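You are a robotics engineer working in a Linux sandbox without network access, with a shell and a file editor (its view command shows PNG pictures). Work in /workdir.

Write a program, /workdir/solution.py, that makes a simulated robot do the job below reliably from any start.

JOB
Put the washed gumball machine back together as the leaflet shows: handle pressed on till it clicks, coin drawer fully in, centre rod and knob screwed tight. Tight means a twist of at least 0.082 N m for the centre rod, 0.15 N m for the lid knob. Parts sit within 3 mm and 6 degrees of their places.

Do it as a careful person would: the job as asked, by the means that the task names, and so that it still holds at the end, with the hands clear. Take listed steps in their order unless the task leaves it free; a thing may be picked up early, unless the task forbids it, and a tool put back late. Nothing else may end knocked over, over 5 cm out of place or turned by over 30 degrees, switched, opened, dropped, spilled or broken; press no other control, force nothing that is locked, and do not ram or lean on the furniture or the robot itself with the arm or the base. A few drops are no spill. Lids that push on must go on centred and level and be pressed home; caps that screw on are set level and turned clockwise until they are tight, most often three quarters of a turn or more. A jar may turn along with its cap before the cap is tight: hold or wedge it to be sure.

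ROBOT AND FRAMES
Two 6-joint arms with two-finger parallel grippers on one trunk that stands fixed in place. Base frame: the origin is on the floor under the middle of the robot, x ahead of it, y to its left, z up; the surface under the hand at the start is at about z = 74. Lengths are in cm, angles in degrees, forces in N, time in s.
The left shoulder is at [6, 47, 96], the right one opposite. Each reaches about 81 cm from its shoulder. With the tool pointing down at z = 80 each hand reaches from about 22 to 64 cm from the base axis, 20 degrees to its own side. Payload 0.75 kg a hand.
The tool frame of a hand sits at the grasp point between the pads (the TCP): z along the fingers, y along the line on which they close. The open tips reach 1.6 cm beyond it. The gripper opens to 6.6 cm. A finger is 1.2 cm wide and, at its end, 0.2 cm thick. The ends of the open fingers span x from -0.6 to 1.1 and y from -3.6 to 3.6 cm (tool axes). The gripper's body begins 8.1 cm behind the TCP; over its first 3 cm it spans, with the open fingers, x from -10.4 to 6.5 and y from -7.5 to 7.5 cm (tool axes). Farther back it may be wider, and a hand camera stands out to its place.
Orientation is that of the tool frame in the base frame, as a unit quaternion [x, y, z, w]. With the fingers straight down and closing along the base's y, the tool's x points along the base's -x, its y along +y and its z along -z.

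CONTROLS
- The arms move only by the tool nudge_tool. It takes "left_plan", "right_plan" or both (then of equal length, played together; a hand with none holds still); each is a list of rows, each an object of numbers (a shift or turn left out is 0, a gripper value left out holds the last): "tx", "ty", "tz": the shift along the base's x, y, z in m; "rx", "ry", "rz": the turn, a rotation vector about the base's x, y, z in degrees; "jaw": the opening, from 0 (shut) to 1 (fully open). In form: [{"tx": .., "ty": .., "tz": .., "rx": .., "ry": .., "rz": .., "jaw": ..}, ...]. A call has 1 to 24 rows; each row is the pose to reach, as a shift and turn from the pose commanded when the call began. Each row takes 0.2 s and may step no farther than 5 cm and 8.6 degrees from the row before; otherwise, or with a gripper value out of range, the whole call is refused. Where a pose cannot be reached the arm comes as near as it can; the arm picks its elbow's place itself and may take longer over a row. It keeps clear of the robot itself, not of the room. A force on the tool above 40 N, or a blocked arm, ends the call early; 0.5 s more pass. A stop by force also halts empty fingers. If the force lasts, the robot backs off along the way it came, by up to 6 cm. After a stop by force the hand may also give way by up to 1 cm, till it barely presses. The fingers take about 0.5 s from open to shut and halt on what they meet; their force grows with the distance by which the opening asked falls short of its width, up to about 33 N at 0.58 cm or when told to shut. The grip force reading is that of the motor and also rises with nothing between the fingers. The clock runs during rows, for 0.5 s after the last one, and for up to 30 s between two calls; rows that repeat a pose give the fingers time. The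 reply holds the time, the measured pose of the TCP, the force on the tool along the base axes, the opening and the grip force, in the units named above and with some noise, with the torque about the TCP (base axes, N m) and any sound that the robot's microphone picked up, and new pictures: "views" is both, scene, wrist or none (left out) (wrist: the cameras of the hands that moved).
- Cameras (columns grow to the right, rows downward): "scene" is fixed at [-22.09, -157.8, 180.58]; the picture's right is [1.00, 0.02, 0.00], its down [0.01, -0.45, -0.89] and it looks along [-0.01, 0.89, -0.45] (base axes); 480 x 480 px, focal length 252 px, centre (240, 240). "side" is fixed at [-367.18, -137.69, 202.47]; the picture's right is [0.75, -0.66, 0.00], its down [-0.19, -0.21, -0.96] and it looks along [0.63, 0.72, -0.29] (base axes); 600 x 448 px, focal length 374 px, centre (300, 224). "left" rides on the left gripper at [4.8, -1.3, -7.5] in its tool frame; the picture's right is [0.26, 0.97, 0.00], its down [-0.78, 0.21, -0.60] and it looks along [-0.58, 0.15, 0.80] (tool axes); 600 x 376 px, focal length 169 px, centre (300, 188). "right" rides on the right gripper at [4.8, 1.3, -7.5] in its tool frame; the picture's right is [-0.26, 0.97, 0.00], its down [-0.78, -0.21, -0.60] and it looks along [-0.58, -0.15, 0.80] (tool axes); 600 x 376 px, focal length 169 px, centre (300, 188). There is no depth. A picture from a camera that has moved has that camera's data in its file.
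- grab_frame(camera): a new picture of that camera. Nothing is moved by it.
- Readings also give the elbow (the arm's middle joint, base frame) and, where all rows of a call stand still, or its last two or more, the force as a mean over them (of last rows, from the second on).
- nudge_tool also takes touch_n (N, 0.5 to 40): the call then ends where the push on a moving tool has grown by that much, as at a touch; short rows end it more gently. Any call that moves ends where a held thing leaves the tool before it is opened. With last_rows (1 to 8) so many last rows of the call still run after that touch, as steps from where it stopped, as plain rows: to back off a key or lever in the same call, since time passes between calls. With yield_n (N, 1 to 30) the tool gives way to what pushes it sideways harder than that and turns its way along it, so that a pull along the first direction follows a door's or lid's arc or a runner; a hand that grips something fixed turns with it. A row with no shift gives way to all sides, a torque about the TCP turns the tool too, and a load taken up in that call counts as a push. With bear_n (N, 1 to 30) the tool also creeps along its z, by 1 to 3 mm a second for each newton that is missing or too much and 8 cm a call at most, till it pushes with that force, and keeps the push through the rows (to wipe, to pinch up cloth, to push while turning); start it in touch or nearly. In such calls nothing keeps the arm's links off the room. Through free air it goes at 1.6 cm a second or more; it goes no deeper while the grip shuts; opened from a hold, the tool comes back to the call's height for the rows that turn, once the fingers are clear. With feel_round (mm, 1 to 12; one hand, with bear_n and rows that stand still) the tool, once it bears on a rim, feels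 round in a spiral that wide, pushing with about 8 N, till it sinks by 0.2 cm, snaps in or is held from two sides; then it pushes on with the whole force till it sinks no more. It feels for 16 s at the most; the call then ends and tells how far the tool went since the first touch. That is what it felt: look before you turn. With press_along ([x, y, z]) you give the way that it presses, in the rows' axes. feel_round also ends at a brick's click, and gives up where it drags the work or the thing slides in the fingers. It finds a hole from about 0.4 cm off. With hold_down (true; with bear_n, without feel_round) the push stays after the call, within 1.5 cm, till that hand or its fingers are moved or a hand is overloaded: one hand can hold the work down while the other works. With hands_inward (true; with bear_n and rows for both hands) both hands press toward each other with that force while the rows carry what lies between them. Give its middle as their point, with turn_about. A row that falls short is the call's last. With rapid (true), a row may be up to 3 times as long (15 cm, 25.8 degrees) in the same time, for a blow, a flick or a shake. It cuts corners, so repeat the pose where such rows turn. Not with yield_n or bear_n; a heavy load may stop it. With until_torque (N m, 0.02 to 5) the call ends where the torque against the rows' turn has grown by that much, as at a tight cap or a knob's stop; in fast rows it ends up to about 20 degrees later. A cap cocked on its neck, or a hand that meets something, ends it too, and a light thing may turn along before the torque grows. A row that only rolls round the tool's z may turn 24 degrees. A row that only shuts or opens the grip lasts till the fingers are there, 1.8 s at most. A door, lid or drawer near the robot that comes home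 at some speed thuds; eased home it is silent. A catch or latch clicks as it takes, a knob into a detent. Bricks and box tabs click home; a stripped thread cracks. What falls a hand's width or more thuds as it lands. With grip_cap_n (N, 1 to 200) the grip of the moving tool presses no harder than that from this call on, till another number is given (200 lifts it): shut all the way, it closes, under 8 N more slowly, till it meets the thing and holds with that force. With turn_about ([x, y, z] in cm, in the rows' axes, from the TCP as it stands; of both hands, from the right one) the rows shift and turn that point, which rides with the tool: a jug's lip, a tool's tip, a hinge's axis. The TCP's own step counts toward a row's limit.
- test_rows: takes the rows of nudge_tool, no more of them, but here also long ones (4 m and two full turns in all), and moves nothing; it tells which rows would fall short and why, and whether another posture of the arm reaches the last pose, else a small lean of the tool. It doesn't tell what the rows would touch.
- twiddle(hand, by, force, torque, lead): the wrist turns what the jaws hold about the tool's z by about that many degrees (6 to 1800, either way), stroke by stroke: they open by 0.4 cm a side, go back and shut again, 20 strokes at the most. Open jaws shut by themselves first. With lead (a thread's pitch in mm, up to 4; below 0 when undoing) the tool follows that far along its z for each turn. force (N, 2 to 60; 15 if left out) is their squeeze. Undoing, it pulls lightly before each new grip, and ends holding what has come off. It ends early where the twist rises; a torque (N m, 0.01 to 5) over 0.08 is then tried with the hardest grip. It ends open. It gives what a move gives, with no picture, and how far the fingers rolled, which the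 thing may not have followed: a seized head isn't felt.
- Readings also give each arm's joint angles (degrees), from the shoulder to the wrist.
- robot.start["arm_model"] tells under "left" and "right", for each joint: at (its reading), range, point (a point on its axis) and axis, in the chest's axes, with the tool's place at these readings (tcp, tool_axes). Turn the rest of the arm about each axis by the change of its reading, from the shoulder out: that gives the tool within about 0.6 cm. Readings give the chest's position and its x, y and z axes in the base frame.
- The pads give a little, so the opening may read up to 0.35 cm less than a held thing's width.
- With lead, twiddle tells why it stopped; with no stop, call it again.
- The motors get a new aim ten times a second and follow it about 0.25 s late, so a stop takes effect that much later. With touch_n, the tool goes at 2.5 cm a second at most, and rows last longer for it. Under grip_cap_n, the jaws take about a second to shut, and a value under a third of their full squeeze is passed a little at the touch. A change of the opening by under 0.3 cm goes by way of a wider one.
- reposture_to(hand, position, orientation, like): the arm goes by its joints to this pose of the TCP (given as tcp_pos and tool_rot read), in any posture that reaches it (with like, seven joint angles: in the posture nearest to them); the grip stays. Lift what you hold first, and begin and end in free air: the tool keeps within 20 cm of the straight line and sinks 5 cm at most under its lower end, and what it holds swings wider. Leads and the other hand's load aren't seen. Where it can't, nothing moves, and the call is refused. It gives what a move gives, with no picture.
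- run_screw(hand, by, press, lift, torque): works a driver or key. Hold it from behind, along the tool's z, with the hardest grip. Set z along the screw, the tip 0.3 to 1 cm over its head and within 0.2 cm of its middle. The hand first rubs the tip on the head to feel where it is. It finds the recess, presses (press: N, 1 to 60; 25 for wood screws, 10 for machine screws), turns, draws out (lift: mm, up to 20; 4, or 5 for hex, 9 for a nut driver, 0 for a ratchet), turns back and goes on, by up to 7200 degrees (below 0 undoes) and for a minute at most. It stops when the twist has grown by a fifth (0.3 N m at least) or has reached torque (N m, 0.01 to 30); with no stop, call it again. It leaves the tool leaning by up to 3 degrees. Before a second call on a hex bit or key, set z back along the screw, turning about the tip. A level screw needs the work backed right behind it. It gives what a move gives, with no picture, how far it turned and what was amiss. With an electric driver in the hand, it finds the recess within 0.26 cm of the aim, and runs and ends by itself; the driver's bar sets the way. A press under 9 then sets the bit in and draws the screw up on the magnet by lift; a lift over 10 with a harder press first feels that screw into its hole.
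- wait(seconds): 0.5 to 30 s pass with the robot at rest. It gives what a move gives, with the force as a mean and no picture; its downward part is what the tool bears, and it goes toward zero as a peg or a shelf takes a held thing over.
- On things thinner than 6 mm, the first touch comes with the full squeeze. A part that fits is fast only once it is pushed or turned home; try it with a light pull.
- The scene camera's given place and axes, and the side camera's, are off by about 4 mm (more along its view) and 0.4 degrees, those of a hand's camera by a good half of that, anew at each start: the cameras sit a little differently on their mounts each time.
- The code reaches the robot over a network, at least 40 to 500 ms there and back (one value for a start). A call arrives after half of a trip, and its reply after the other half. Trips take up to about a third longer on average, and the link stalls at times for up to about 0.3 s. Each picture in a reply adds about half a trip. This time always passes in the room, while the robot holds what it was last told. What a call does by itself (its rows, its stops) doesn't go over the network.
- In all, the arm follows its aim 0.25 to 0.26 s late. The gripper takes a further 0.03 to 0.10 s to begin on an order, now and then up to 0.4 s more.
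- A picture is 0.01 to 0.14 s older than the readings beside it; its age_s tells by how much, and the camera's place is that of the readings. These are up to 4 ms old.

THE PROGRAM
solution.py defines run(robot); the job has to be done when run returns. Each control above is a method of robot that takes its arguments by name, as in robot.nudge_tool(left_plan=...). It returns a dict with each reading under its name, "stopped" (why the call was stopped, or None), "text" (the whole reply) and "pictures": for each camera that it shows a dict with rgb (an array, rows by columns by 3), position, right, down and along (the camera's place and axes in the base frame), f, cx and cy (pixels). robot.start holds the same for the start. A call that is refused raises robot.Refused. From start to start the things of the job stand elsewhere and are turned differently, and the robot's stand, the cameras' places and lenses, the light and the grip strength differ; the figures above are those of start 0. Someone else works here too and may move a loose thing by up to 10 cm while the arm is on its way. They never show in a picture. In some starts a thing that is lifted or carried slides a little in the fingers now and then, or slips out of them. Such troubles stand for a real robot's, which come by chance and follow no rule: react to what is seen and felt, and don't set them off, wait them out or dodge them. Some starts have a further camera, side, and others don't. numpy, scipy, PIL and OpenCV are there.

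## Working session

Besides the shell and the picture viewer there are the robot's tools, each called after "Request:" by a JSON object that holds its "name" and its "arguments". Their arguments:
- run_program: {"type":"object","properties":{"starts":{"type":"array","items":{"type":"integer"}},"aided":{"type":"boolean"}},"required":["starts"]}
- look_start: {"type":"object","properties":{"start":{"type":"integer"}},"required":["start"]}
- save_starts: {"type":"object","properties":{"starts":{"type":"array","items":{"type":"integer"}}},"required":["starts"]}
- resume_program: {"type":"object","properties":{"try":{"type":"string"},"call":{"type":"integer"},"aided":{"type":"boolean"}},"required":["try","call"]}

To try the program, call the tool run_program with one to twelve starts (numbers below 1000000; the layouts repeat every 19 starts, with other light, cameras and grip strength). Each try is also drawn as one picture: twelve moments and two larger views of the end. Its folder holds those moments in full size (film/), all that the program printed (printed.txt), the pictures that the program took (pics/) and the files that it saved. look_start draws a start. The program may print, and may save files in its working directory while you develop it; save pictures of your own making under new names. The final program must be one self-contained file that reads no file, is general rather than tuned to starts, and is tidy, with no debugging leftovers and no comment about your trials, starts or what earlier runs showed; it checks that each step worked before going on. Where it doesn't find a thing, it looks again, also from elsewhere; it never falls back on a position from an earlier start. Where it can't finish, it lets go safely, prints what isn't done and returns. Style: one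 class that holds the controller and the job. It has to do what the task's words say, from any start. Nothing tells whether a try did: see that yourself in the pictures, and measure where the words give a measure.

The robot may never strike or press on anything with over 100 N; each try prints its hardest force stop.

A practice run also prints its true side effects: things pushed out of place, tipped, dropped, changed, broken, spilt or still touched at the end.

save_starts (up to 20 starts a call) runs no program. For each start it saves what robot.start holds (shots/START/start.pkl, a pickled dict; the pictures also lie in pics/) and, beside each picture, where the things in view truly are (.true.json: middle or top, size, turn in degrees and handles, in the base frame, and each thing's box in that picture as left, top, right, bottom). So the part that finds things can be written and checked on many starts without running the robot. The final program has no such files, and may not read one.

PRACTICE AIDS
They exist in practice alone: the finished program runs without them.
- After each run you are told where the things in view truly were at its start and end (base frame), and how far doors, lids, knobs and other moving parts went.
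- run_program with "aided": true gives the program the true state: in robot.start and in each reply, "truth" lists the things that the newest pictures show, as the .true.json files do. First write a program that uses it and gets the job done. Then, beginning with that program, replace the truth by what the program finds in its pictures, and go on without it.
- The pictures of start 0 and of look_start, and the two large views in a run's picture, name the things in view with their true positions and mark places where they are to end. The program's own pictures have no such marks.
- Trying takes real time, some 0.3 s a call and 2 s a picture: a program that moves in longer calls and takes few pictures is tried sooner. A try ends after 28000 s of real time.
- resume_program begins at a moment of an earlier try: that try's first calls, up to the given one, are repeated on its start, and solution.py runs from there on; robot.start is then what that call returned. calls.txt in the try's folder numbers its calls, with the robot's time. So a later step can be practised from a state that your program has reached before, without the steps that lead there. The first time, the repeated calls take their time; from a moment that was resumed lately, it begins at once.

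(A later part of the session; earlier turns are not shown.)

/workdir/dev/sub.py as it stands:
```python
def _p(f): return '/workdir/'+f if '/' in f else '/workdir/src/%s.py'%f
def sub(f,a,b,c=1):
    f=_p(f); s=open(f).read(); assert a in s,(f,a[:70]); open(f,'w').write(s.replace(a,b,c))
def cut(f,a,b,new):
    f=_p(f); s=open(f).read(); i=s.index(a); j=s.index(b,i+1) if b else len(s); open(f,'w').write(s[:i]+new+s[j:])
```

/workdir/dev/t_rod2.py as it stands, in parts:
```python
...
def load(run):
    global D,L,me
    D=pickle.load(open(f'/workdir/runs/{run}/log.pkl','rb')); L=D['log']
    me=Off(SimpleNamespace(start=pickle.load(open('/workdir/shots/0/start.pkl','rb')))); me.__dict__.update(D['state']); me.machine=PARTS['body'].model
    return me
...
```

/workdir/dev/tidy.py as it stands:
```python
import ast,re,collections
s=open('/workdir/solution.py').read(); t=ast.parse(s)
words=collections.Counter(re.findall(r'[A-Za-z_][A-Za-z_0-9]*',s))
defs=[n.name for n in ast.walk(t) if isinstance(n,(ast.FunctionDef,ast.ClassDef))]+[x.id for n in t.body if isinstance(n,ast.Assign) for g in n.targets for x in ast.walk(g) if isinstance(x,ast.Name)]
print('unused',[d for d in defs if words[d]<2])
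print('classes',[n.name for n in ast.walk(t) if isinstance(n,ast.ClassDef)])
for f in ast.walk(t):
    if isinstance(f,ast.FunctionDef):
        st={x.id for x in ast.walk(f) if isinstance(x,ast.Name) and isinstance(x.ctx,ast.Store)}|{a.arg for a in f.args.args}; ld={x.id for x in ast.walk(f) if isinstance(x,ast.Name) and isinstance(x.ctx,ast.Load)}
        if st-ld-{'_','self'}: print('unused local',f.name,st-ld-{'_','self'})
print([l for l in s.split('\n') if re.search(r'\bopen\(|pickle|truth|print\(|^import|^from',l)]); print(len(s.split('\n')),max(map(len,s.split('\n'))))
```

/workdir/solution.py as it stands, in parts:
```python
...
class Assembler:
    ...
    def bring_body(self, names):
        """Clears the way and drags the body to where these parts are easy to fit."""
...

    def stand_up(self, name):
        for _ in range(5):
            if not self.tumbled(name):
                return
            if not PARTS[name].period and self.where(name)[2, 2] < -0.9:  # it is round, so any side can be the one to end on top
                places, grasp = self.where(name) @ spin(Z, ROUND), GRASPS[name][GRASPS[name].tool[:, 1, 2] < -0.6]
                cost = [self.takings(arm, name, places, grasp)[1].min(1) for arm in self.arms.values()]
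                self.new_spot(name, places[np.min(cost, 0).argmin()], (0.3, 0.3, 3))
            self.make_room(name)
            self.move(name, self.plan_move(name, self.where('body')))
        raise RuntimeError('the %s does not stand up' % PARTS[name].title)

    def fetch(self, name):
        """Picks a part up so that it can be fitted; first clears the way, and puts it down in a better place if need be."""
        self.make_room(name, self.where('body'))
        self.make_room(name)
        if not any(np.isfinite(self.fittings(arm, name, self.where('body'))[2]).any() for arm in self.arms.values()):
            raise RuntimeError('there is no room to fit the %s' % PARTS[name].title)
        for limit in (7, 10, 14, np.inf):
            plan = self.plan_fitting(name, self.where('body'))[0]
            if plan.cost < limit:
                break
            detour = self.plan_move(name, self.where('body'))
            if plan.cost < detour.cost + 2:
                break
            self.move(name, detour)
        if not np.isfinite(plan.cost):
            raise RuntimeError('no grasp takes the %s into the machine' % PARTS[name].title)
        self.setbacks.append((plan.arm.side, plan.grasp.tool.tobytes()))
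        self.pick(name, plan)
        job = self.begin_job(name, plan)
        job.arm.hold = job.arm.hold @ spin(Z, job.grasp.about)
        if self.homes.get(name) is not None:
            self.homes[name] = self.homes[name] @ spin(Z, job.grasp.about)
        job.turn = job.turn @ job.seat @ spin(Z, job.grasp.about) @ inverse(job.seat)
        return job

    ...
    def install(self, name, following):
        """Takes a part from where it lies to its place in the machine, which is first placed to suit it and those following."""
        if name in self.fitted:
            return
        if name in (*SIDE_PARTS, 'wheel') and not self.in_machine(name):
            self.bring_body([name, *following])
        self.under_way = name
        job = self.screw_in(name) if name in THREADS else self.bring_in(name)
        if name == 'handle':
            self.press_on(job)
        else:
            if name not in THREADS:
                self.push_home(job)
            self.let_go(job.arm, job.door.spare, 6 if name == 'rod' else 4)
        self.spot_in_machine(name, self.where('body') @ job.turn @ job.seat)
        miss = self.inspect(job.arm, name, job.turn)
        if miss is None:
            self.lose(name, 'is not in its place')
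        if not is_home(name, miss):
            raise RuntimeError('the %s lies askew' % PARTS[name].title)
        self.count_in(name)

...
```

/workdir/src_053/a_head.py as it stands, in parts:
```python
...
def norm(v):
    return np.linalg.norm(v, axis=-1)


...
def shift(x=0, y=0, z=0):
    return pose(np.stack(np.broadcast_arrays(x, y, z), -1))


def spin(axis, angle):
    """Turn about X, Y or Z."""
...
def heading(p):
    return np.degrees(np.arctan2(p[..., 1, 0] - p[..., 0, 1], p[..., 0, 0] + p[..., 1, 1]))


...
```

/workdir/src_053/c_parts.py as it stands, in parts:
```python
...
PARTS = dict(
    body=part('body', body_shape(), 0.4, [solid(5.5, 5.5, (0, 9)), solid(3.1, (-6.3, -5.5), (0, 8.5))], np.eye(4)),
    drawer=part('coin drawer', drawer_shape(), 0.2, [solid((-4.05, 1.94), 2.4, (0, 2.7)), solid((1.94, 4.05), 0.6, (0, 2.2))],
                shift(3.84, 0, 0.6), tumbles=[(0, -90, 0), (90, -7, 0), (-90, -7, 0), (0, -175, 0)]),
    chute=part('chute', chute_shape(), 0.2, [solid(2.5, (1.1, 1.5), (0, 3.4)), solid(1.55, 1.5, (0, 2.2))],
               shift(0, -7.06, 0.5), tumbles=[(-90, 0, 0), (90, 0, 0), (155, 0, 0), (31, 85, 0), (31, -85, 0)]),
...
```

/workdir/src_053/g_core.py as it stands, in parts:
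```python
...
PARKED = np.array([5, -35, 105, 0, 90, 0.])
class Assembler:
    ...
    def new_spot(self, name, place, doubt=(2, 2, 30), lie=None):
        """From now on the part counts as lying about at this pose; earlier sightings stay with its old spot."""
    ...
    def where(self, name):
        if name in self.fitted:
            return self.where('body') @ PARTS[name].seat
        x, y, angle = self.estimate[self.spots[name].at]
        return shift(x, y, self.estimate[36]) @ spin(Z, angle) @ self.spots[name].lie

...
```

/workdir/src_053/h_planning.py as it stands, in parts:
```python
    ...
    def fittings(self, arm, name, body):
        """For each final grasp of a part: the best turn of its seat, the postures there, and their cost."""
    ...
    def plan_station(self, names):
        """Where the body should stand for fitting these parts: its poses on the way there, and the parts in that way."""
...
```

View /workdir/runs/055_start118/film.png

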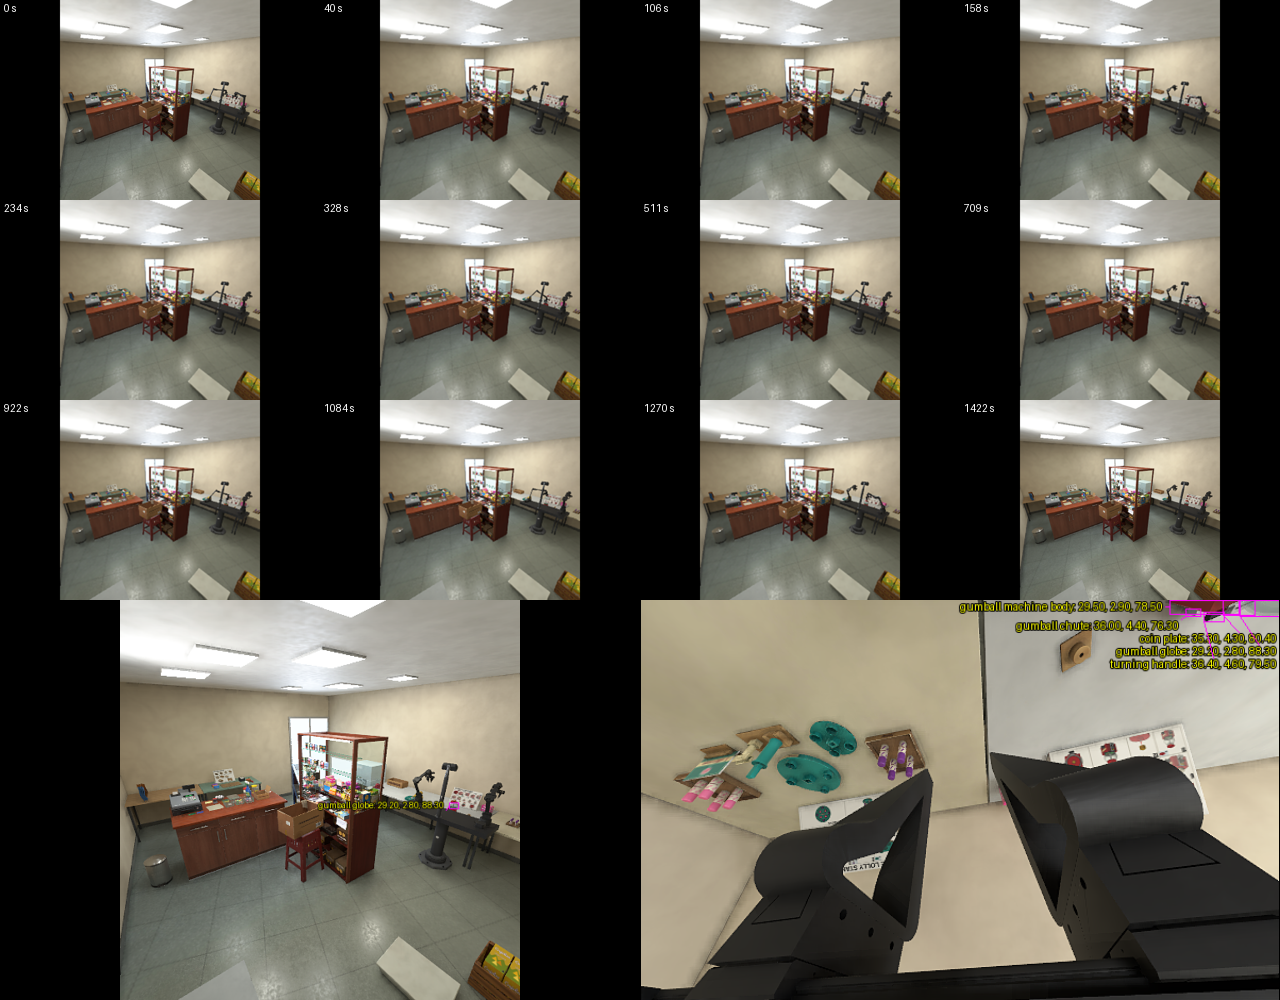

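```bash
cd /workdir; cat src/*.py > solution.py; python dev/tidy.py; cp solution.py final_056.py; cp -r src src_056
```

```text
unused ['__init__']
classes ['Assembler']
['from contextlib import contextmanager', 'from itertools import product', 'from types import SimpleNamespace', 'import cv2', 'import numpy as np', 'from scipy.sparse.csgraph import dijkstra', 'from scipy.spatial import cKDTree', 'from scipy.spatial.transform import Rotation', "        print('Setback: %s.' % trouble)", "            print('Not done:', ', '.join(PARTS[name].title for names in STAGES for name in names if name not in self.fitted))"]
2583 152
```

Request:
{"name": "run_program", "arguments": {"starts": [131,132,133,134,135,136,137,138,139,140,141,142]}}

```text
start 131: the program ran to its end; ended at 1450 s after 665 calls; force stops 1, the hardest at 40 N; side effects: none; picture: runs/056_start131/film.png
truly, at the start (base frame, cm): gumball machine body middle [67.2, -11.8, 78.5], turned 47.0 degrees; coin drawer middle [61.9, -47.8, 75.3], turned 180.0 degrees; gumball chute middle [52.5, -19.6, 75.7], turned 118.0 degrees; coin plate middle [34.3, -26.5, 74.8], turned -156.0 degrees; dispensing wheel middle [46.8, 5.7, 75.0], turned 75.0 degrees; baffle plate middle [48.0, -34.2, 74.7], turned 24.0 degrees; globe ring middle [54.1, 28.2, 74.8], turned 111.0 degrees; gumball globe middle [61.9, 8.9, 79.0], turned -103.0 degrees; globe lid middle [35.8, 22.0, 75.1], turned -46.0 degrees; turning handle middle [45.9, -18.3, 75.2], turned 36.0 degrees; centre rod middle [61.2, -35.0, 81.9], turned -72.0 degrees; lid knob middle [32.9, -4.6, 74.9], turned 26.0 degrees; rod rest middle [61.2, -35.0, 75.5], turned -72.0 degrees
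truly, at the end (base frame, cm): gumball machine body middle [43.6, -5.9, 78.5], turned -94.0 degrees; coin drawer middle [43.7, -9.8, 75.9], turned -94.0 degrees; gumball chute middle [37.0, -5.4, 76.3], turned -94.0 degrees; coin plate middle [37.6, -5.5, 80.4], turned -94.0 degrees; dispensing wheel middle [44.0, -5.9, 81.2], turned -94.0 degrees; baffle plate middle [44.0, -6.0, 82.9], turned -94.0 degrees; globe ring middle [44.0, -5.8, 83.4], turned 39.0 degrees; gumball globe middle [44.0, -5.8, 88.3], turned -129.0 degrees; globe lid middle [44.0, -5.8, 93.7], turned -162.0 degrees; turning handle middle [36.6, -5.4, 79.5], turned 86.0 degrees; centre rod middle [44.0, -5.9, 88.6], turned 118.0 degrees; lid knob middle [32.9, -4.6, 74.9], turned 26.0 degrees; folded teal t-shirt middle [42.1, 54.0, 77.1], turned -89.0 degrees; folded teal t-shirt middle [42.0, 53.2, 75.0], turned -91.0 degrees
Setback: the coin plate is not where it was.
Setback: there is no room to fit the lid knob.
Setback: there is no room to fit the lid knob.
Setback: there is no room to fit the lid knob.
Setback: there is no room to fit the lid knob.
Setback: there is no room to fit the lid knob.
Setback: there is no room to fit the lid knob.
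Setback: there is no room to fit the lid knob.
Setback: there is no room to fit the lid knob.
Not done: lid knob

start 132: the program ran to its end; ended at 1395 s after 732 calls; force stops 0; side effects: none; picture: runs/056_start132/film.png
truly, at the start (base frame, cm): gumball machine body middle [63.0, -9.7, 78.5], turned 97.0 degrees; coin drawer middle [49.4, -14.4, 75.3], turned -62.0 degrees; gumball chute middle [65.8, 35.5, 75.7], turned 163.0 degrees; coin plate middle [40.8, -18.8, 74.8], turned -93.0 degrees; dispensing wheel middle [39.3, 12.2, 75.0], turned -115.0 degrees; baffle plate middle [61.5, -40.8, 74.7], turned -27.0 degrees; globe ring middle [50.6, 37.8, 74.8], turned -37.0 degrees; gumball globe middle [60.3, 12.3, 79.0], turned -16.0 degrees; globe lid middle [34.3, 32.3, 75.1], turned -179.0 degrees; turning handle middle [37.0, -36.6, 75.2], turned 102.0 degrees; centre rod middle [52.8, -26.7, 81.9], turned -114.0 degrees; rod rest middle [52.8, -26.7, 75.5], turned -114.0 degrees
truly, at the end (base frame, cm): gumball machine body middle [34.0, -7.3, 78.5], turned 43.0 degrees; coin drawer middle [36.7, -4.3, 75.9], turned 43.0 degrees; gumball chute middle [38.5, -12.2, 76.3], turned 43.0 degrees; coin plate middle [38.1, -11.7, 80.4], turned 43.0 degrees; dispensing wheel middle [33.7, -7.0, 81.2], turned -77.0 degrees; baffle plate middle [33.7, -7.0, 82.9], turned 43.0 degrees; globe ring middle [33.7, -7.0, 83.4], turned -136.0 degrees; gumball globe middle [33.7, -7.0, 88.3], turned -50.0 degrees; globe lid middle [33.6, -7.0, 93.7], turned 49.0 degrees; turning handle middle [38.8, -12.5, 79.5], turned -137.0 degrees; centre rod middle [33.7, -7.0, 88.6], turned 71.0 degrees; lid knob middle [33.7, -7.0, 95.8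], turned 23.0 degrees

start 133: the program ran to its end; ended at 1702 s after 752 calls; force stops 4, the hardest at 40 N; side effects: none; picture: runs/056_start133/film.png
truly, at the start (base frame, cm): gumball machine body middle [43.9, -4.8, 78.5], turned -8.0 degrees; coin drawer middle [36.2, -29.2, 75.3], turned -167.0 degrees; gumball chute middle [62.3, 0.1, 75.7], turned 102.0 degrees; coin plate middle [45.8, -16.7, 74.8], turned -74.0 degrees; dispensing wheel middle [36.5, 14.1, 75.0], turned -152.0 degrees; baffle plate middle [61.0, -30.3, 74.7], turned 98.0 degrees; globe ring middle [58.9, 29.9, 74.8], turned 136.0 degrees; gumball globe middle [55.9, 14.1, 79.0], turned 1.0 degrees; globe lid middle [37.7, 40.3, 75.1], turned 162.0 degrees; turning handle middle [62.7, -18.0, 75.2], turned 129.0 degrees; centre rod middle [47.3, -26.9, 81.9], turned -68.0 degrees; rod rest middle [47.3, -26.9, 75.5], turned -68.0 degrees
truly, at the end (base frame, cm): gumball machine body middle [33.1, -10.7, 78.5], turned 71.0 degrees; gumball chute middle [39.4, -12.8, 76.3], turned 71.0 degrees; coin plate middle [38.8, -12.6, 80.4], turned 71.0 degrees; dispensing wheel middle [32.8, -10.6, 81.2], turned 71.0 degrees; baffle plate middle [32.8, -10.7, 82.9], turned -109.0 degrees; globe ring middle [32.8, -10.6, 83.4], turned 130.0 degrees; gumball globe middle [32.7, -10.6, 88.3], turned -31.0 degrees; globe lid middle [32.8, -10.5, 93.7], turned -122.0 degrees; turning handle middle [39.8, -13.0, 79.5], turned 71.0 degrees; centre rod middle [32.8, -10.6, 88.6], turned 3.0 degrees; lid knob middle [32.8, -10.6, 95.8], turned 1.0 degrees; folded teal t-shirt middle [42.1, 64.0, 77.1], turned -89.0 degrees
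Setback: the coin plate is not where it was.

start 134: the program ran to its end; ended at 1458 s after 646 calls; force stops 0; side effects: none; picture: runs/056_start134/film.png
truly, at the start (base frame, cm): gumball machine body middle [40.5, 5.6, 78.5], turned -139.0 degrees; coin drawer middle [43.8, -11.2, 75.3], turned -169.0 degrees; gumball chute middle [55.4, 6.7, 75.7], turned 26.0 degrees; coin plate middle [29.6, -19.0, 74.8], turned 173.0 degrees; dispensing wheel middle [30.7, 28.6, 75.0], turned 9.0 degrees; baffle plate middle [52.1, -28.1, 74.7], turned 128.0 degrees; globe ring middle [59.6, 44.6, 74.8], turned -105.0 degrees; gumball globe middle [60.3, 19.7, 79.0], turned -74.0 degrees; globe lid middle [44.7, 28.4, 75.1], turned -75.0 degrees; turning handle middle [36.1, -14.9, 75.2], turned 62.0 degrees; centre rod middle [62.7, -7.6, 81.9], turned -98.0 degrees; lid knob middle [35.2, -34.6, 74.9], turned 117.0 degrees; rod rest middle [62.7, -7.6, 75.5], turned -98.0 degrees
truly, at the end (base frame, cm): gumball machine body middle [34.2, -3.6, 78.5], turned 25.0 degrees; gumball chute middle [37.1, -9.5, 76.3], turned 25.0 degrees; coin plate middle [36.8, -9.0, 80.4], turned 25.0 degrees; dispensing wheel middle [34.1, -3.2, 81.2], turned 146.0 degrees; baffle plate middle [34.1, -3.2, 82.9], turned -155.0 degrees; globe ring middle [34.1, -3.3, 83.4], turned -163.0 degrees; gumball globe middle [34.2, -3.2, 88.3], turned -112.0 degrees; globe lid middle [34.1, -3.2, 93.7], turned -173.0 degrees; turning handle middle [37.3, -9.9, 79.5], turned -155.0 degrees; centre rod middle [34.1, -3.2, 88.6], turned 115.0 degrees; lid knob middle [34.1, -3.2, 95.8], turned -78.0 degrees
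Setback: the globe ring is not where it was.

start 135: the program ran to its end; ended at 1402 s after 715 calls; force stops 1, the hardest at 40 N; side effects: none; picture: runs/056_start135/film.png
truly, at the start (base frame, cm): gumball machine body middle [52.5, -7.6, 78.5], turned 176.0 degrees; coin drawer middle [34.9, -23.4, 75.3], turned -155.0 degrees; gumball chute middle [42.8, 4.5, 75.7], turned 168.0 degrees; coin plate middle [51.6, -34.2, 74.8], turned -101.0 degrees; dispensing wheel middle [38.4, 18.4, 75.0], turned -48.0 degrees; baffle plate middle [65.7, -37.3, 74.7], turned -76.0 degrees; globe ring middle [70.0, 36.7, 74.8], turned -174.0 degrees; gumball globe middle [57.0, 18.3, 79.0], turned 69.0 degrees; globe lid middle [47.9, 40.5, 75.1], turned 68.0 degrees; turning handle middle [44.8, 9.3, 75.2], turned -10.0 degrees; centre rod middle [53.4, -20.3, 81.9], turned -102.0 degrees; lid knob middle [37.5, -5.5, 74.9], turned -42.0 degrees; rod rest middle [53.4, -20.3, 75.5], turned -102.0 degrees
truly, at the end (base frame, cm): gumball machine body middle [33.1, -3.9, 78.5], turned -132.0 degrees; dispensing wheel middle [33.4, -4.1, 81.2], turned -12.0 degrees; baffle plate middle [33.3, -4.1, 82.9], turned -132.0 degrees; globe ring middle [33.4, -4.0, 83.4], turned 153.0 degrees; gumball globe middle [33.4, -4.0, 88.3], turned 13.0 degrees; globe lid middle [33.3, -4.0, 93.7], turned 100.0 degrees; centre rod middle [33.4, -4.1, 88.6], turned 78.0 degrees; lid knob middle [33.4, -4.1, 95.8], turned -166.0 degrees; folded teal t-shirt middle [42.1, 64.0, 77.1], turned -89.0 degrees
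Setback: the baffle plate is not where it was.

start 136: the program ran to its end; ended at 1516 s after 761 calls; force stops 0; side effects: none; picture: runs/056_start136/film.png
truly, at the start (base frame, cm): gumball machine body middle [58.3, -2.9, 78.5], turned 112.0 degrees; coin drawer middle [28.8, -11.1, 75.3], turned -115.0 degrees; gumball chute middle [45.0, 11.4, 75.7], turned -28.0 degrees; coin plate middle [28.5, 6.0, 74.8], turned 90.0 degrees; dispensing wheel middle [33.1, 16.6, 75.0], turned 86.0 degrees; baffle plate middle [49.2, -32.0, 74.7], turned 53.0 degrees; globe ring middle [60.1, 39.3, 74.8], turned 108.0 degrees; gumball globe middle [58.5, 16.1, 79.0], turned 136.0 degrees; globe lid middle [35.2, 34.7, 75.1], turned -46.0 degrees; turning handle middle [37.1, -13.6, 75.2], turned -69.0 degrees; centre rod middle [47.2, -18.8, 81.9], turned -100.0 degrees; lid knob middle [34.3, -26.8, 74.9], turned -132.0 degrees; rod rest middle [47.2, -18.8, 75.5], turned -100.0 degrees
truly, at the end (base frame, cm): gumball machine body middle [34.0, -7.2, 78.5], turned 163.0 degrees; gumball chute middle [36.0, -0.8, 76.3], turned 163.0 degrees; coin plate middle [35.8, -1.4, 80.4], turned 163.0 degrees; dispensing wheel middle [33.9, -7.5, 81.2], turned -78.0 degrees; baffle plate middle [33.9, -7.5, 82.9], turned 163.0 degrees; globe ring middle [33.8, -7.5, 83.4], turned -15.0 degrees; gumball globe middle [33.8, -7.5, 88.3], turned -85.0 degrees; globe lid middle [33.8, -7.5, 93.7], turned 175.0 degrees; turning handle middle [36.1, -0.4, 79.5], turned 163.0 degrees; centre rod middle [33.9, -7.5, 88.6], turned 73.0 degrees; lid knob middle [33.9, -7.5, 95.8], turned -25.0 degrees

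start 137: the program ran to its end; ended at 1641 s after 772 calls; force stops 0; side effects: none; picture: runs/056_start137/film.png
truly, at the start (base frame, cm): gumball machine body middle [27.2, 0.5, 78.5], turned -161.0 degrees; coin drawer middle [33.1, 16.5, 75.3], turned 70.0 degrees; gumball chute middle [44.2, 41.3, 75.7], turned 118.0 degrees; coin plate middle [34.4, -26.1, 74.8], turned 55.0 degrees; dispensing wheel middle [38.9, 55.2, 75.0], turned -83.0 degrees; baffle plate middle [52.8, -27.8, 74.7], turned 163.0 degrees; globe ring middle [65.7, 36.8, 74.8], turned -76.0 degrees; gumball globe middle [48.2, 23.5, 79.0], turned 57.0 degrees; globe lid middle [30.5, 38.3, 75.1], turned -163.0 degrees; turning handle middle [42.7, 2.9, 75.2], turned 167.0 degrees; centre rod middle [40.3, -16.9, 81.9], turned -69.0 degrees; lid knob middle [47.6, -16.9, 74.9], turned -110.0 degrees; rod rest middle [40.3, -16.9, 75.5], turned -69.0 degrees
truly, at the end (base frame, cm): gumball machine body middle [33.5, 4.2, 78.5], turned -72.0 degrees; coin drawer middle [35.1, 0.6, 75.9], turned -72.0 degrees; coin plate middle [27.8, 2.3, 80.4], turned -72.0 degrees; dispensing wheel middle [33.9, 4.2, 81.2], turned 48.0 degrees; baffle plate middle [33.9, 4.3, 82.9], turned 108.0 degrees; globe ring middle [33.9, 4.2, 83.4], turned -149.0 degrees; gumball globe middle [34.0, 4.2, 88.3], turned 25.0 degrees; globe lid middle [33.9, 4.3, 93.7], turned 24.0 degrees; turning handle middle [26.8, 1.9, 79.5], turned -72.0 degrees; centre rod middle [33.9, 4.3, 88.6], turned 162.0 degrees; lid knob middle [33.9, 4.3, 95.8], turned 136.0 degrees

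start 138: the program ran to its end; ended at 1746 s after 845 calls; force stops 0; side effects: none; picture: runs/056_start138/film.png
truly, at the start (base frame, cm): gumball machine body middle [45.8, -15.0, 78.5], turned -55.0 degrees; coin drawer middle [40.5, -33.9, 75.3], turned -99.0 degrees; gumball chute middle [60.3, 17.6, 75.7], turned 134.0 degrees; coin plate middle [33.2, -20.6, 74.8], turned 99.0 degrees; dispensing wheel middle [42.2, 6.5, 75.0], turned -4.0 degrees; baffle plate middle [69.2, -45.0, 74.7], turned 177.0 degrees; globe ring middle [51.3, 34.2, 74.8], turned 179.0 degrees; gumball globe middle [57.5, 5.9, 79.0], turned 173.0 degrees; globe lid middle [36.5, 20.6, 75.1], turned -120.0 degrees; turning handle middle [39.0, -43.3, 75.2], turned -104.0 degrees; centre rod middle [66.4, -22.1, 81.9], turned -74.0 degrees; lid knob middle [52.5, -48.3, 74.9], turned 160.0 degrees; rod rest middle [66.4, -22.1, 75.5], turned -74.0 degrees
truly, at the end (base frame, cm): gumball machine body middle [34.4, -7.8, 78.5], turned 27.0 degrees; coin drawer middle [37.9, -5.7, 75.9], turned 26.0 degrees; gumball chute middle [37.4, -13.7, 76.3], turned 27.0 degrees; coin plate middle [37.1, -13.2, 80.4], turned 27.0 degrees; dispensing wheel middle [34.2, -7.5, 81.2], turned 27.0 degrees; baffle plate middle [34.3, -7.5, 82.9], turned -153.0 degrees; globe ring middle [34.3, -7.5, 83.4], turned 63.0 degrees; gumball globe middle [34.3, -7.5, 88.3], turned 144.0 degrees; globe lid middle [34.3, -7.4, 93.7], turned 104.0 degrees; turning handle middle [37.6, -14.1, 79.5], turned 27.0 degrees; centre rod middle [34.2, -7.5, 88.6], turned 55.0 degrees; lid knob middle [34.2, -7.5, 95.8], turned 157.0 degrees; folded teal t-shirt middle [42.1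, 54.0, 77.1], turned -89.0 degrees; folded teal t-shirt middle [42.0, 53.2, 75.0], turned -91.0 degrees
Setback: the dispensing wheel is not where it was.
Setback: the baffle plate sticks on its way in.
Setback: the baffle plate was missed.
Setback: the baffle plate was missed.

start 139: the program ran to its end; ended at 1388 s after 721 calls; force stops 0; side effects: none; picture: runs/056_start139/film.png
truly, at the start (base frame, cm): gumball machine body middle [47.1, -11.0, 78.5], turned -65.0 degrees; coin drawer middle [69.5, -30.7, 75.3], turned -117.0 degrees; gumball chute middle [34.0, -12.7, 75.7], turned -85.0 degrees; coin plate middle [60.4, -19.3, 74.8], turned -10.0 degrees; dispensing wheel middle [38.8, 7.0, 75.0], turned -7.0 degrees; baffle plate middle [43.2, -42.2, 74.7], turned 164.0 degrees; globe ring middle [55.4, 32.0, 74.8], turned -165.0 degrees; gumball globe middle [61.3, 13.0, 79.0], turned 155.0 degrees; globe lid middle [36.9, 26.1, 75.1], turned -109.0 degrees; turning handle middle [46.7, -28.3, 75.2], turned -150.0 degrees; centre rod middle [55.3, -28.4, 81.9], turned -77.0 degrees; lid knob middle [38.0, -25.4, 74.9], turned 124.0 degrees; rod rest middle [55.3, -28.4, 75.5], turned -77.0 degrees
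truly, at the end (base frame, cm): gumball machine body middle [34.1, -8.5, 78.5], turned -102.0 degrees; coin drawer middle [33.7, -12.4, 75.9], turned -102.0 degrees; coin plate middle [28.3, -7.2, 80.4], turned -102.0 degrees; dispensing wheel middle [34.5, -8.6, 81.2], turned -103.0 degrees; baffle plate middle [34.5, -8.5, 82.9], turned 77.0 degrees; globe ring middle [34.5, -8.5, 83.4], turned 91.0 degrees; gumball globe middle [34.5, -8.4, 88.3], turned 111.0 degrees; globe lid middle [34.5, -8.4, 93.7], turned -49.0 degrees; turning handle middle [27.2, -7.0, 79.5], turned 78.0 degrees; centre rod middle [34.5, -8.6, 88.6], turned 8.0 degrees; lid knob middle [34.5, -8.6, 95.8], turned -144.0 degrees; folded teal t-shirt middle [42.1, 54.0, 77.1], turned -89.0 degrees; folded teal t-shirt middle [42.0, 53.2, 75.0], turned -91.0 degrees
Setback: the baffle plate lies askew.

start 140: the program ran to its end; ended at 1532 s after 740 calls; force stops 0; side effects: none; picture: runs/056_start140/film.png
truly, at the start (base frame, cm): gumball machine body middle [64.7, -9.7, 78.5], turned 76.0 degrees; coin drawer middle [41.4, -18.8, 75.3], turned -89.0 degrees; gumball chute middle [46.7, -4.0, 75.7], turned 61.0 degrees; coin plate middle [38.2, 0.0, 74.8], turned 108.0 degrees; dispensing wheel middle [35.1, 15.4, 75.0], turned -178.0 degrees; baffle plate middle [69.3, -38.7, 74.7], turned 28.0 degrees; globe ring middle [61.9, 29.8, 74.8], turned -124.0 degrees; gumball globe middle [57.3, 9.2, 79.0], turned -166.0 degrees; globe lid middle [40.3, 31.4, 75.1], turned -34.0 degrees; turning handle middle [33.7, -19.0, 75.2], turned 156.0 degrees; centre rod middle [61.5, -22.5, 81.9], turned -75.0 degrees; lid knob middle [53.6, -16.3, 74.9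], turned 85.0 degrees; rod rest middle [61.5, -22.5, 75.5], turned -75.0 degrees
truly, at the end (base frame, cm): gumball machine body middle [33.6, -4.4, 78.5], turned -103.0 degrees; coin drawer middle [33.1, -8.3, 75.9], turned -103.0 degrees; coin plate middle [27.7, -3.0, 80.4], turned -103.0 degrees; dispensing wheel middle [33.9, -4.5, 81.2], turned -103.0 degrees; baffle plate middle [33.9, -4.5, 82.9], turned 77.0 degrees; globe ring middle [34.0, -4.4, 83.4], turned 173.0 degrees; gumball globe middle [34.0, -4.4, 88.3], turned 148.0 degrees; globe lid middle [34.0, -4.4, 93.7], turned -174.0 degrees; centre rod middle [34.0, -4.5, 88.6], turned 92.0 degrees; lid knob middle [34.0, -4.5, 95.8], turned 38.0 degrees; folded teal t-shirt middle [42.1, 59.0, 77.1], turned -89.0 degrees; folded teal t-shirt middle [42.0, 58.2, 75.0], turned -91.0 degrees

start 141: the program ran to its end; ended at 1359 s after 703 calls; force stops 0; side effects: none; picture: runs/056_start141/film.png
truly, at the start (base frame, cm): gumball machine body middle [52.4, -10.8, 78.5], turned -97.0 degrees; coin drawer middle [63.4, -29.6, 75.3], turned -69.0 degrees; gumball chute middle [37.6, 11.0, 75.7], turned -22.0 degrees; coin plate middle [38.3, -7.7, 74.8], turned 154.0 degrees; dispensing wheel middle [52.5, 10.5, 75.0], turned -81.0 degrees; baffle plate middle [57.5, -42.8, 74.7], turned 176.0 degrees; globe ring middle [59.5, 31.5, 74.8], turned -114.0 degrees; gumball globe middle [74.1, 12.0, 79.0], turned 180.0 degrees; globe lid middle [45.4, 23.0, 75.1], turned -82.0 degrees; turning handle middle [52.2, -31.2, 75.2], turned -173.0 degrees; centre rod middle [74.6, -20.3, 81.9], turned -68.0 degrees; lid knob middle [40.8, -44.7, 74.9], turned 115.0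 degrees
truly, at the end (base frame, cm): gumball machine body middle [38.8, -9.0, 78.5], turned 3.0 degrees; gumball chute middle [39.2, -15.6, 76.3], turned 3.0 degrees; coin plate middle [39.1, -15.0, 80.4], turned 3.0 degrees; dispensing wheel middle [38.8, -8.6, 81.2], turned -117.0 degrees; baffle plate middle [38.8, -8.7, 82.9], turned -177.0 degrees; globe ring middle [38.8, -8.7, 83.4], turned -139.0 degrees; gumball globe middle [38.8, -8.7, 88.3], turned 107.0 degrees; globe lid middle [38.8, -8.6, 93.7], turned -38.0 degrees; turning handle middle [39.2, -16.1, 79.5], turned 3.0 degrees; centre rod middle [38.7, -8.6, 88.6], turned 170.0 degrees; lid knob middle [38.7, -8.6, 95.8], turned -107.0 degrees

start 142: the program ran to its end; ended at 1442 s after 710 calls; force stops 0; side effects: none; picture: runs/056_start142/film.png
truly, at the start (base frame, cm): gumball machine body middle [51.8, -14.8, 78.5], turned 20.0 degrees; coin drawer middle [30.9, -14.7, 75.3], turned 174.0 degrees; gumball chute middle [36.0, 2.1, 75.7], turned -116.0 degrees; coin plate middle [39.4, -49.0, 74.8], turned -129.0 degrees; dispensing wheel middle [29.0, 13.2, 75.0], turned -31.0 degrees; baffle plate middle [27.5, -39.3, 74.7], turned 106.0 degrees; globe ring middle [57.0, 18.4, 74.8], turned -18.0 degrees; gumball globe middle [58.8, 0.9, 79.0], turned 92.0 degrees; globe lid middle [36.7, 27.5, 75.1], turned -97.0 degrees; turning handle middle [27.3, -0.1, 75.2], turned 73.0 degrees; centre rod middle [37.9, -22.3, 81.9], turned -85.0 degrees; lid knob middle [51.4, -34.1, 74.9], turned 64.0 degrees; rod rest middle [37.9, -22.3, 75.5], turned -85.0 degrees
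truly, at the end (base frame, cm): gumball machine body middle [34.4, -5.1, 78.5], turned -92.0 degrees; coin drawer middle [34.7, -8.9, 75.9], turned -93.0 degrees; coin plate middle [28.4, -4.8, 80.4], turned -92.0 degrees; dispensing wheel middle [34.9, -5.1, 81.2], turned 27.0 degrees; baffle plate middle [34.9, -5.0, 82.9], turned -92.0 degrees; globe ring middle [34.8, -5.1, 83.4], turned -46.0 degrees; gumball globe middle [34.8, -5.1, 88.3], turned 68.0 degrees; globe lid middle [34.8, -5.1, 93.7], turned -33.0 degrees; turning handle middle [27.4, -4.8, 79.5], turned -92.0 degrees; centre rod middle [34.8, -5.1, 88.6], turned 162.0 degrees; lid knob middle [34.8, -5.1, 95.8], turned 50.0 degrees; folded teal t-shirt middle [32.1, 54.0, 77.1], turned -89.0 degrees; folded teal t-shirt middle [32.0, 53.2, 75.0], turned -91.0 degrees
Setback: the globe slipped out of the fingers.
```

```bash
cd /workdir; export OMP_NUM_THREADS=1; grep -n "def plan_station" -A32 src/h_planning.py; cat > /tmp/p131.py <<'E'
exec(open('/workdir/dev/t_rod2.py').read().split("if __name__")[0])
me=load('055_start1005'); me.lost=set(); me.fitted=['drawer','chute','plate','handle']; me.ignored=[]
for a in me.arms.values(): a.read=PARKED.copy(); a.held=None
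for n,(x,y,a) in dict(wheel=(46.8,5.7,75),baffle=(48,-34.2,24),ring=(54.1,28.2,0),globe=(61.9,8.9,0),lid=(35.8,22,0),rod=(61.2,-35,0),knob=(32.9,-4.6,0),rest=(61.2,-35,-72)).items():
    me.new_spot(n,shift(x,y,74)@spin(Z,a)@PARTS[n].lies[0],(.2,.2,2),PARTS[n].lies[0])
for x,y in ((44,-5.9),(42,-5.9),(41,-6.5),(39,-7)):
    me.new_spot('body',shift(x,y,74)@spin(Z,-94),(.2,.2,2))
    s=me.plan_station(['wheel','baffle','rod','ring','globe','lid','knob'])
    print((x,y),'near',norm(np.array([x-6,y+47])).round(1),'->',s.way[-1][:2,3],round(heading(s.way[-1])),s.hits,'knob cost',[me.fittings(a,'knob',me.where('body'))[2].min().round(1) for a in me.arms.values()])
E
python /tmp/p131.py
```

```text
220:    def plan_station(self, names):
221-        """Where the body should stand for fitting these parts: its poses on the way there, and the parts in that way."""
222-        now, sides = self.where('body'), [name for name in names if name in SIDE_PARTS]
223-        x, y, angle = grid(np.arange(31, 58, 2.5), np.arange(-21, 22, 3.5), np.arange(-180, 180, 15) if sides else [0, -20, 20])
224-        steps = np.r_[np.zeros((1, 3)), np.c_[x - now[0, 3], y - now[1, 3], angle]]
225-        bodies = shift(*steps[:, :2].T) @ now @ spin(Z, steps[:, 2])
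226-        near, far = np.sort([norm(bodies[:, :2, 3] - shoulder(side)[:2]) for side in SIDES], 0)
227-        cost = (np.maximum(near - 51, 0) ** 2 / 6 + np.maximum(far - 59, 0) ** 2 / 20) * (0.25 if sides else 1)
228-        cost += 0.04 * norm(steps[:, :2]) + 0.006 * np.abs(steps[:, 2]) + steps.any(1) * (2.5 + 99 * ~self.on_table(bodies, 7))
229-        for name in SIDE_PARTS:
230-            if name not in self.fitted:
231-                cost += self.ease_of_fitting(name, bodies) * (1 if name in names else 0.15)
232-        blocked = self.in_the_way(bodies)
233-        rough = cost + sum(CLEARING[name] * hit for name, hit in blocked.items()) * steps.any(1)
234-        best = SimpleNamespace(cost=np.inf)
235-        for k in np.argsort(rough)[:120]:
236-            if rough[k] >= best.cost:
237-                break
238-            options = self.ways_to(steps[k])
239-            station = min(options, key=lambda option: option.cost)
240-            station = SimpleNamespace(cost=cost[k] + station.cost, hits=station.hits, options=options)
241-            for n, name in enumerate(names):
242-                with self.supposing(station.hits, names[:n]):
243-                    if station.cost < best.cost:
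244-                        station.cost += self.shut_in(name, bodies[k])
245-                    if station.cost < best.cost and name in sides:
246-                        station.cost += np.clip(self.hindrances(name, bodies[k])[0] - 3, 0, 20)
247-            best = min(best, station, key=lambda option: option.cost)
248-        for option in best.options if len(best.options) > 1 else ():
249-            with self.supposing(option.hits):
250-                option.cost += 0.3 * self.plan_drag(option.way).cost
251-        return min(best.options, key=lambda option: option.cost)
252-
(44, -5.9) near 56.0 -> [33.5 -3.5] -94 ['knob'] knob cost [np.float64(inf), np.float64(inf)]
(42, -5.9) near 54.6 -> [42.  -5.9] -94 [] knob cost [np.float64(4.1), np.float64(inf)]
(41, -6.5) near 53.5 -> [33.5 -3.5] -94 ['knob'] knob cost [np.float64(1.8), np.float64(inf)]
(39, -7) near 51.9 -> [33.5 -3.5] -94 ['knob'] knob cost [np.float64(0.9), np.float64(inf)]
```

```bash
cd /workdir; export OMP_NUM_THREADS=1; python - <<'E'
exec(open('/workdir/dev/sub.py').read())
sub('h_planning','''(0.25 if sides else 1)
''','''(0.25 if sides else 1)
        cost += 10 * np.maximum(near - 52.5, 0) * ('knob' in names)  # farther out, no hand gets above the knob
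''')
sub('i_handling','''        if not any(np.isfinite(self.fittings(arm, name, self.where('body'))[2]).any() for arm in self.arms.values()):
            raise RuntimeError('there is no room to fit the %s' % PARTS[name].title)
''','''        self.check_room(name)
''')
sub('i_handling','''    def stand_up(self, name):
''','''    def check_room(self, name):
        if not any(np.isfinite(self.fittings(arm, name, self.where('body'))[2]).any() for arm in self.arms.values()):
            raise RuntimeError('there is no room to fit the %s' % PARTS[name].title)

    def stand_up(self, name):
''')
sub('j_fitting','''            self.bring_body([name, *following])
''','''            self.bring_body([name, *following])
            if name == 'wheel':  # once it is in, the body's wall can no longer be gripped
                self.check_room('knob')
''')
E
python /tmp/p131.py; cat src/*.py > solution.py; python dev/tidy.py | head -2; grep -n -i -E "#.*(start [0-9]|trial|earlier run|tried|debug|TODO)|open\(|pickle|truth" solution.py; grep -n "#" solution.py | grep -v "\-\-\-\-" | sed 's/.*# /# /' | head -60; cp solution.py final_057.py; cp -r src src_057
```

```text
(44, -5.9) near 56.0 -> [33.5 -3.5] -94 ['knob'] knob cost [np.float64(inf), np.float64(inf)]
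(42, -5.9) near 54.6 -> [33.5 -3.5] -94 ['knob'] knob cost [np.float64(4.1), np.float64(inf)]
(41, -6.5) near 53.5 -> [33.5 -3.5] -94 ['knob'] knob cost [np.float64(1.8), np.float64(inf)]
(39, -7) near 51.9 -> [33.5 -3.5] -94 ['knob'] knob cost [np.float64(0.9), np.float64(inf)]
unused ['__init__']
classes ['Assembler']
928:# may slip, before the part is tried with the proof torque (N m).
# A shape is a pair: triangles that hide what lies behind them, and edge segments that show in a picture.
# A segment is a row of: start, end, the two face normals beside it, and its rounding.
# A rounding below zero marks the outline of a turned surface, whose place depends on the view;
# such a row holds the surface's normal, its axis and the radii at both ends.
# an edge this round shows only where it borders the shape
# Each part's frame lies under its middle as it stands on the table. The body's front is its -y side.
# how far a joint's aim must lead before friction lets it go
# how far it must lead for each N m of the arm's weight
# how that weight adds to the play
# how far a joint yields to each N m
# where the fingertips hold a thing, in the tool's frame
# Maps have one value for each cell of the table. A tint is a colour's brightness, redness and blueness beside the table's.
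# a pinch on the wrist's axis, for what is screwed
# a pinch for what lies very low
# A thread starts this far above its seat. So many strokes must stop, each followed by a brisk turn in which the fingers
# may slip, before the part is tried with the proof torque (N m).
# How a part may sit askew: raised by so much, and tilted by so much about a point this high up its axis.
# the empty seat fits nearly so well
# held by their wall, so that they sag in the fingers
# held by a round hub, so that they may twist in the fingers
# Doubts of a held part's pose: as just gripped, at rest, after sliding and after swivelling in the pinch.
# doubt of how a tumbled part lies
# the cost of a part's being in the way
# how far the machine reaches from its axis
# The unknowns are each arm's errors, the table's height and the spots (x, y, heading) where parts were seen.
# the hand must also be able to make up for the globe's sagging
# farther out, no hand gets above the knob
# gently at first, since a hard pinch on a slant would shoot the part away
# the fingers centre and square a light part
# a finger may rest on its ledge
# it has jammed before it was turned square
# it is round, so any side can be the one to end on top
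# A job holds the arm, the part's name, its entry (door) and seat, and the body's frame as that arm's camera sees it,
# with the turn that suits the hand.
# slid aside, with that side up on the edge of its seat
# once it is in, the body's wall can no longer be gripped
# a stretched arm's friction reads as a great force
grep: warning: stray \ before -
grep: warning: stray \ before -
grep: warning: stray \ before -
```

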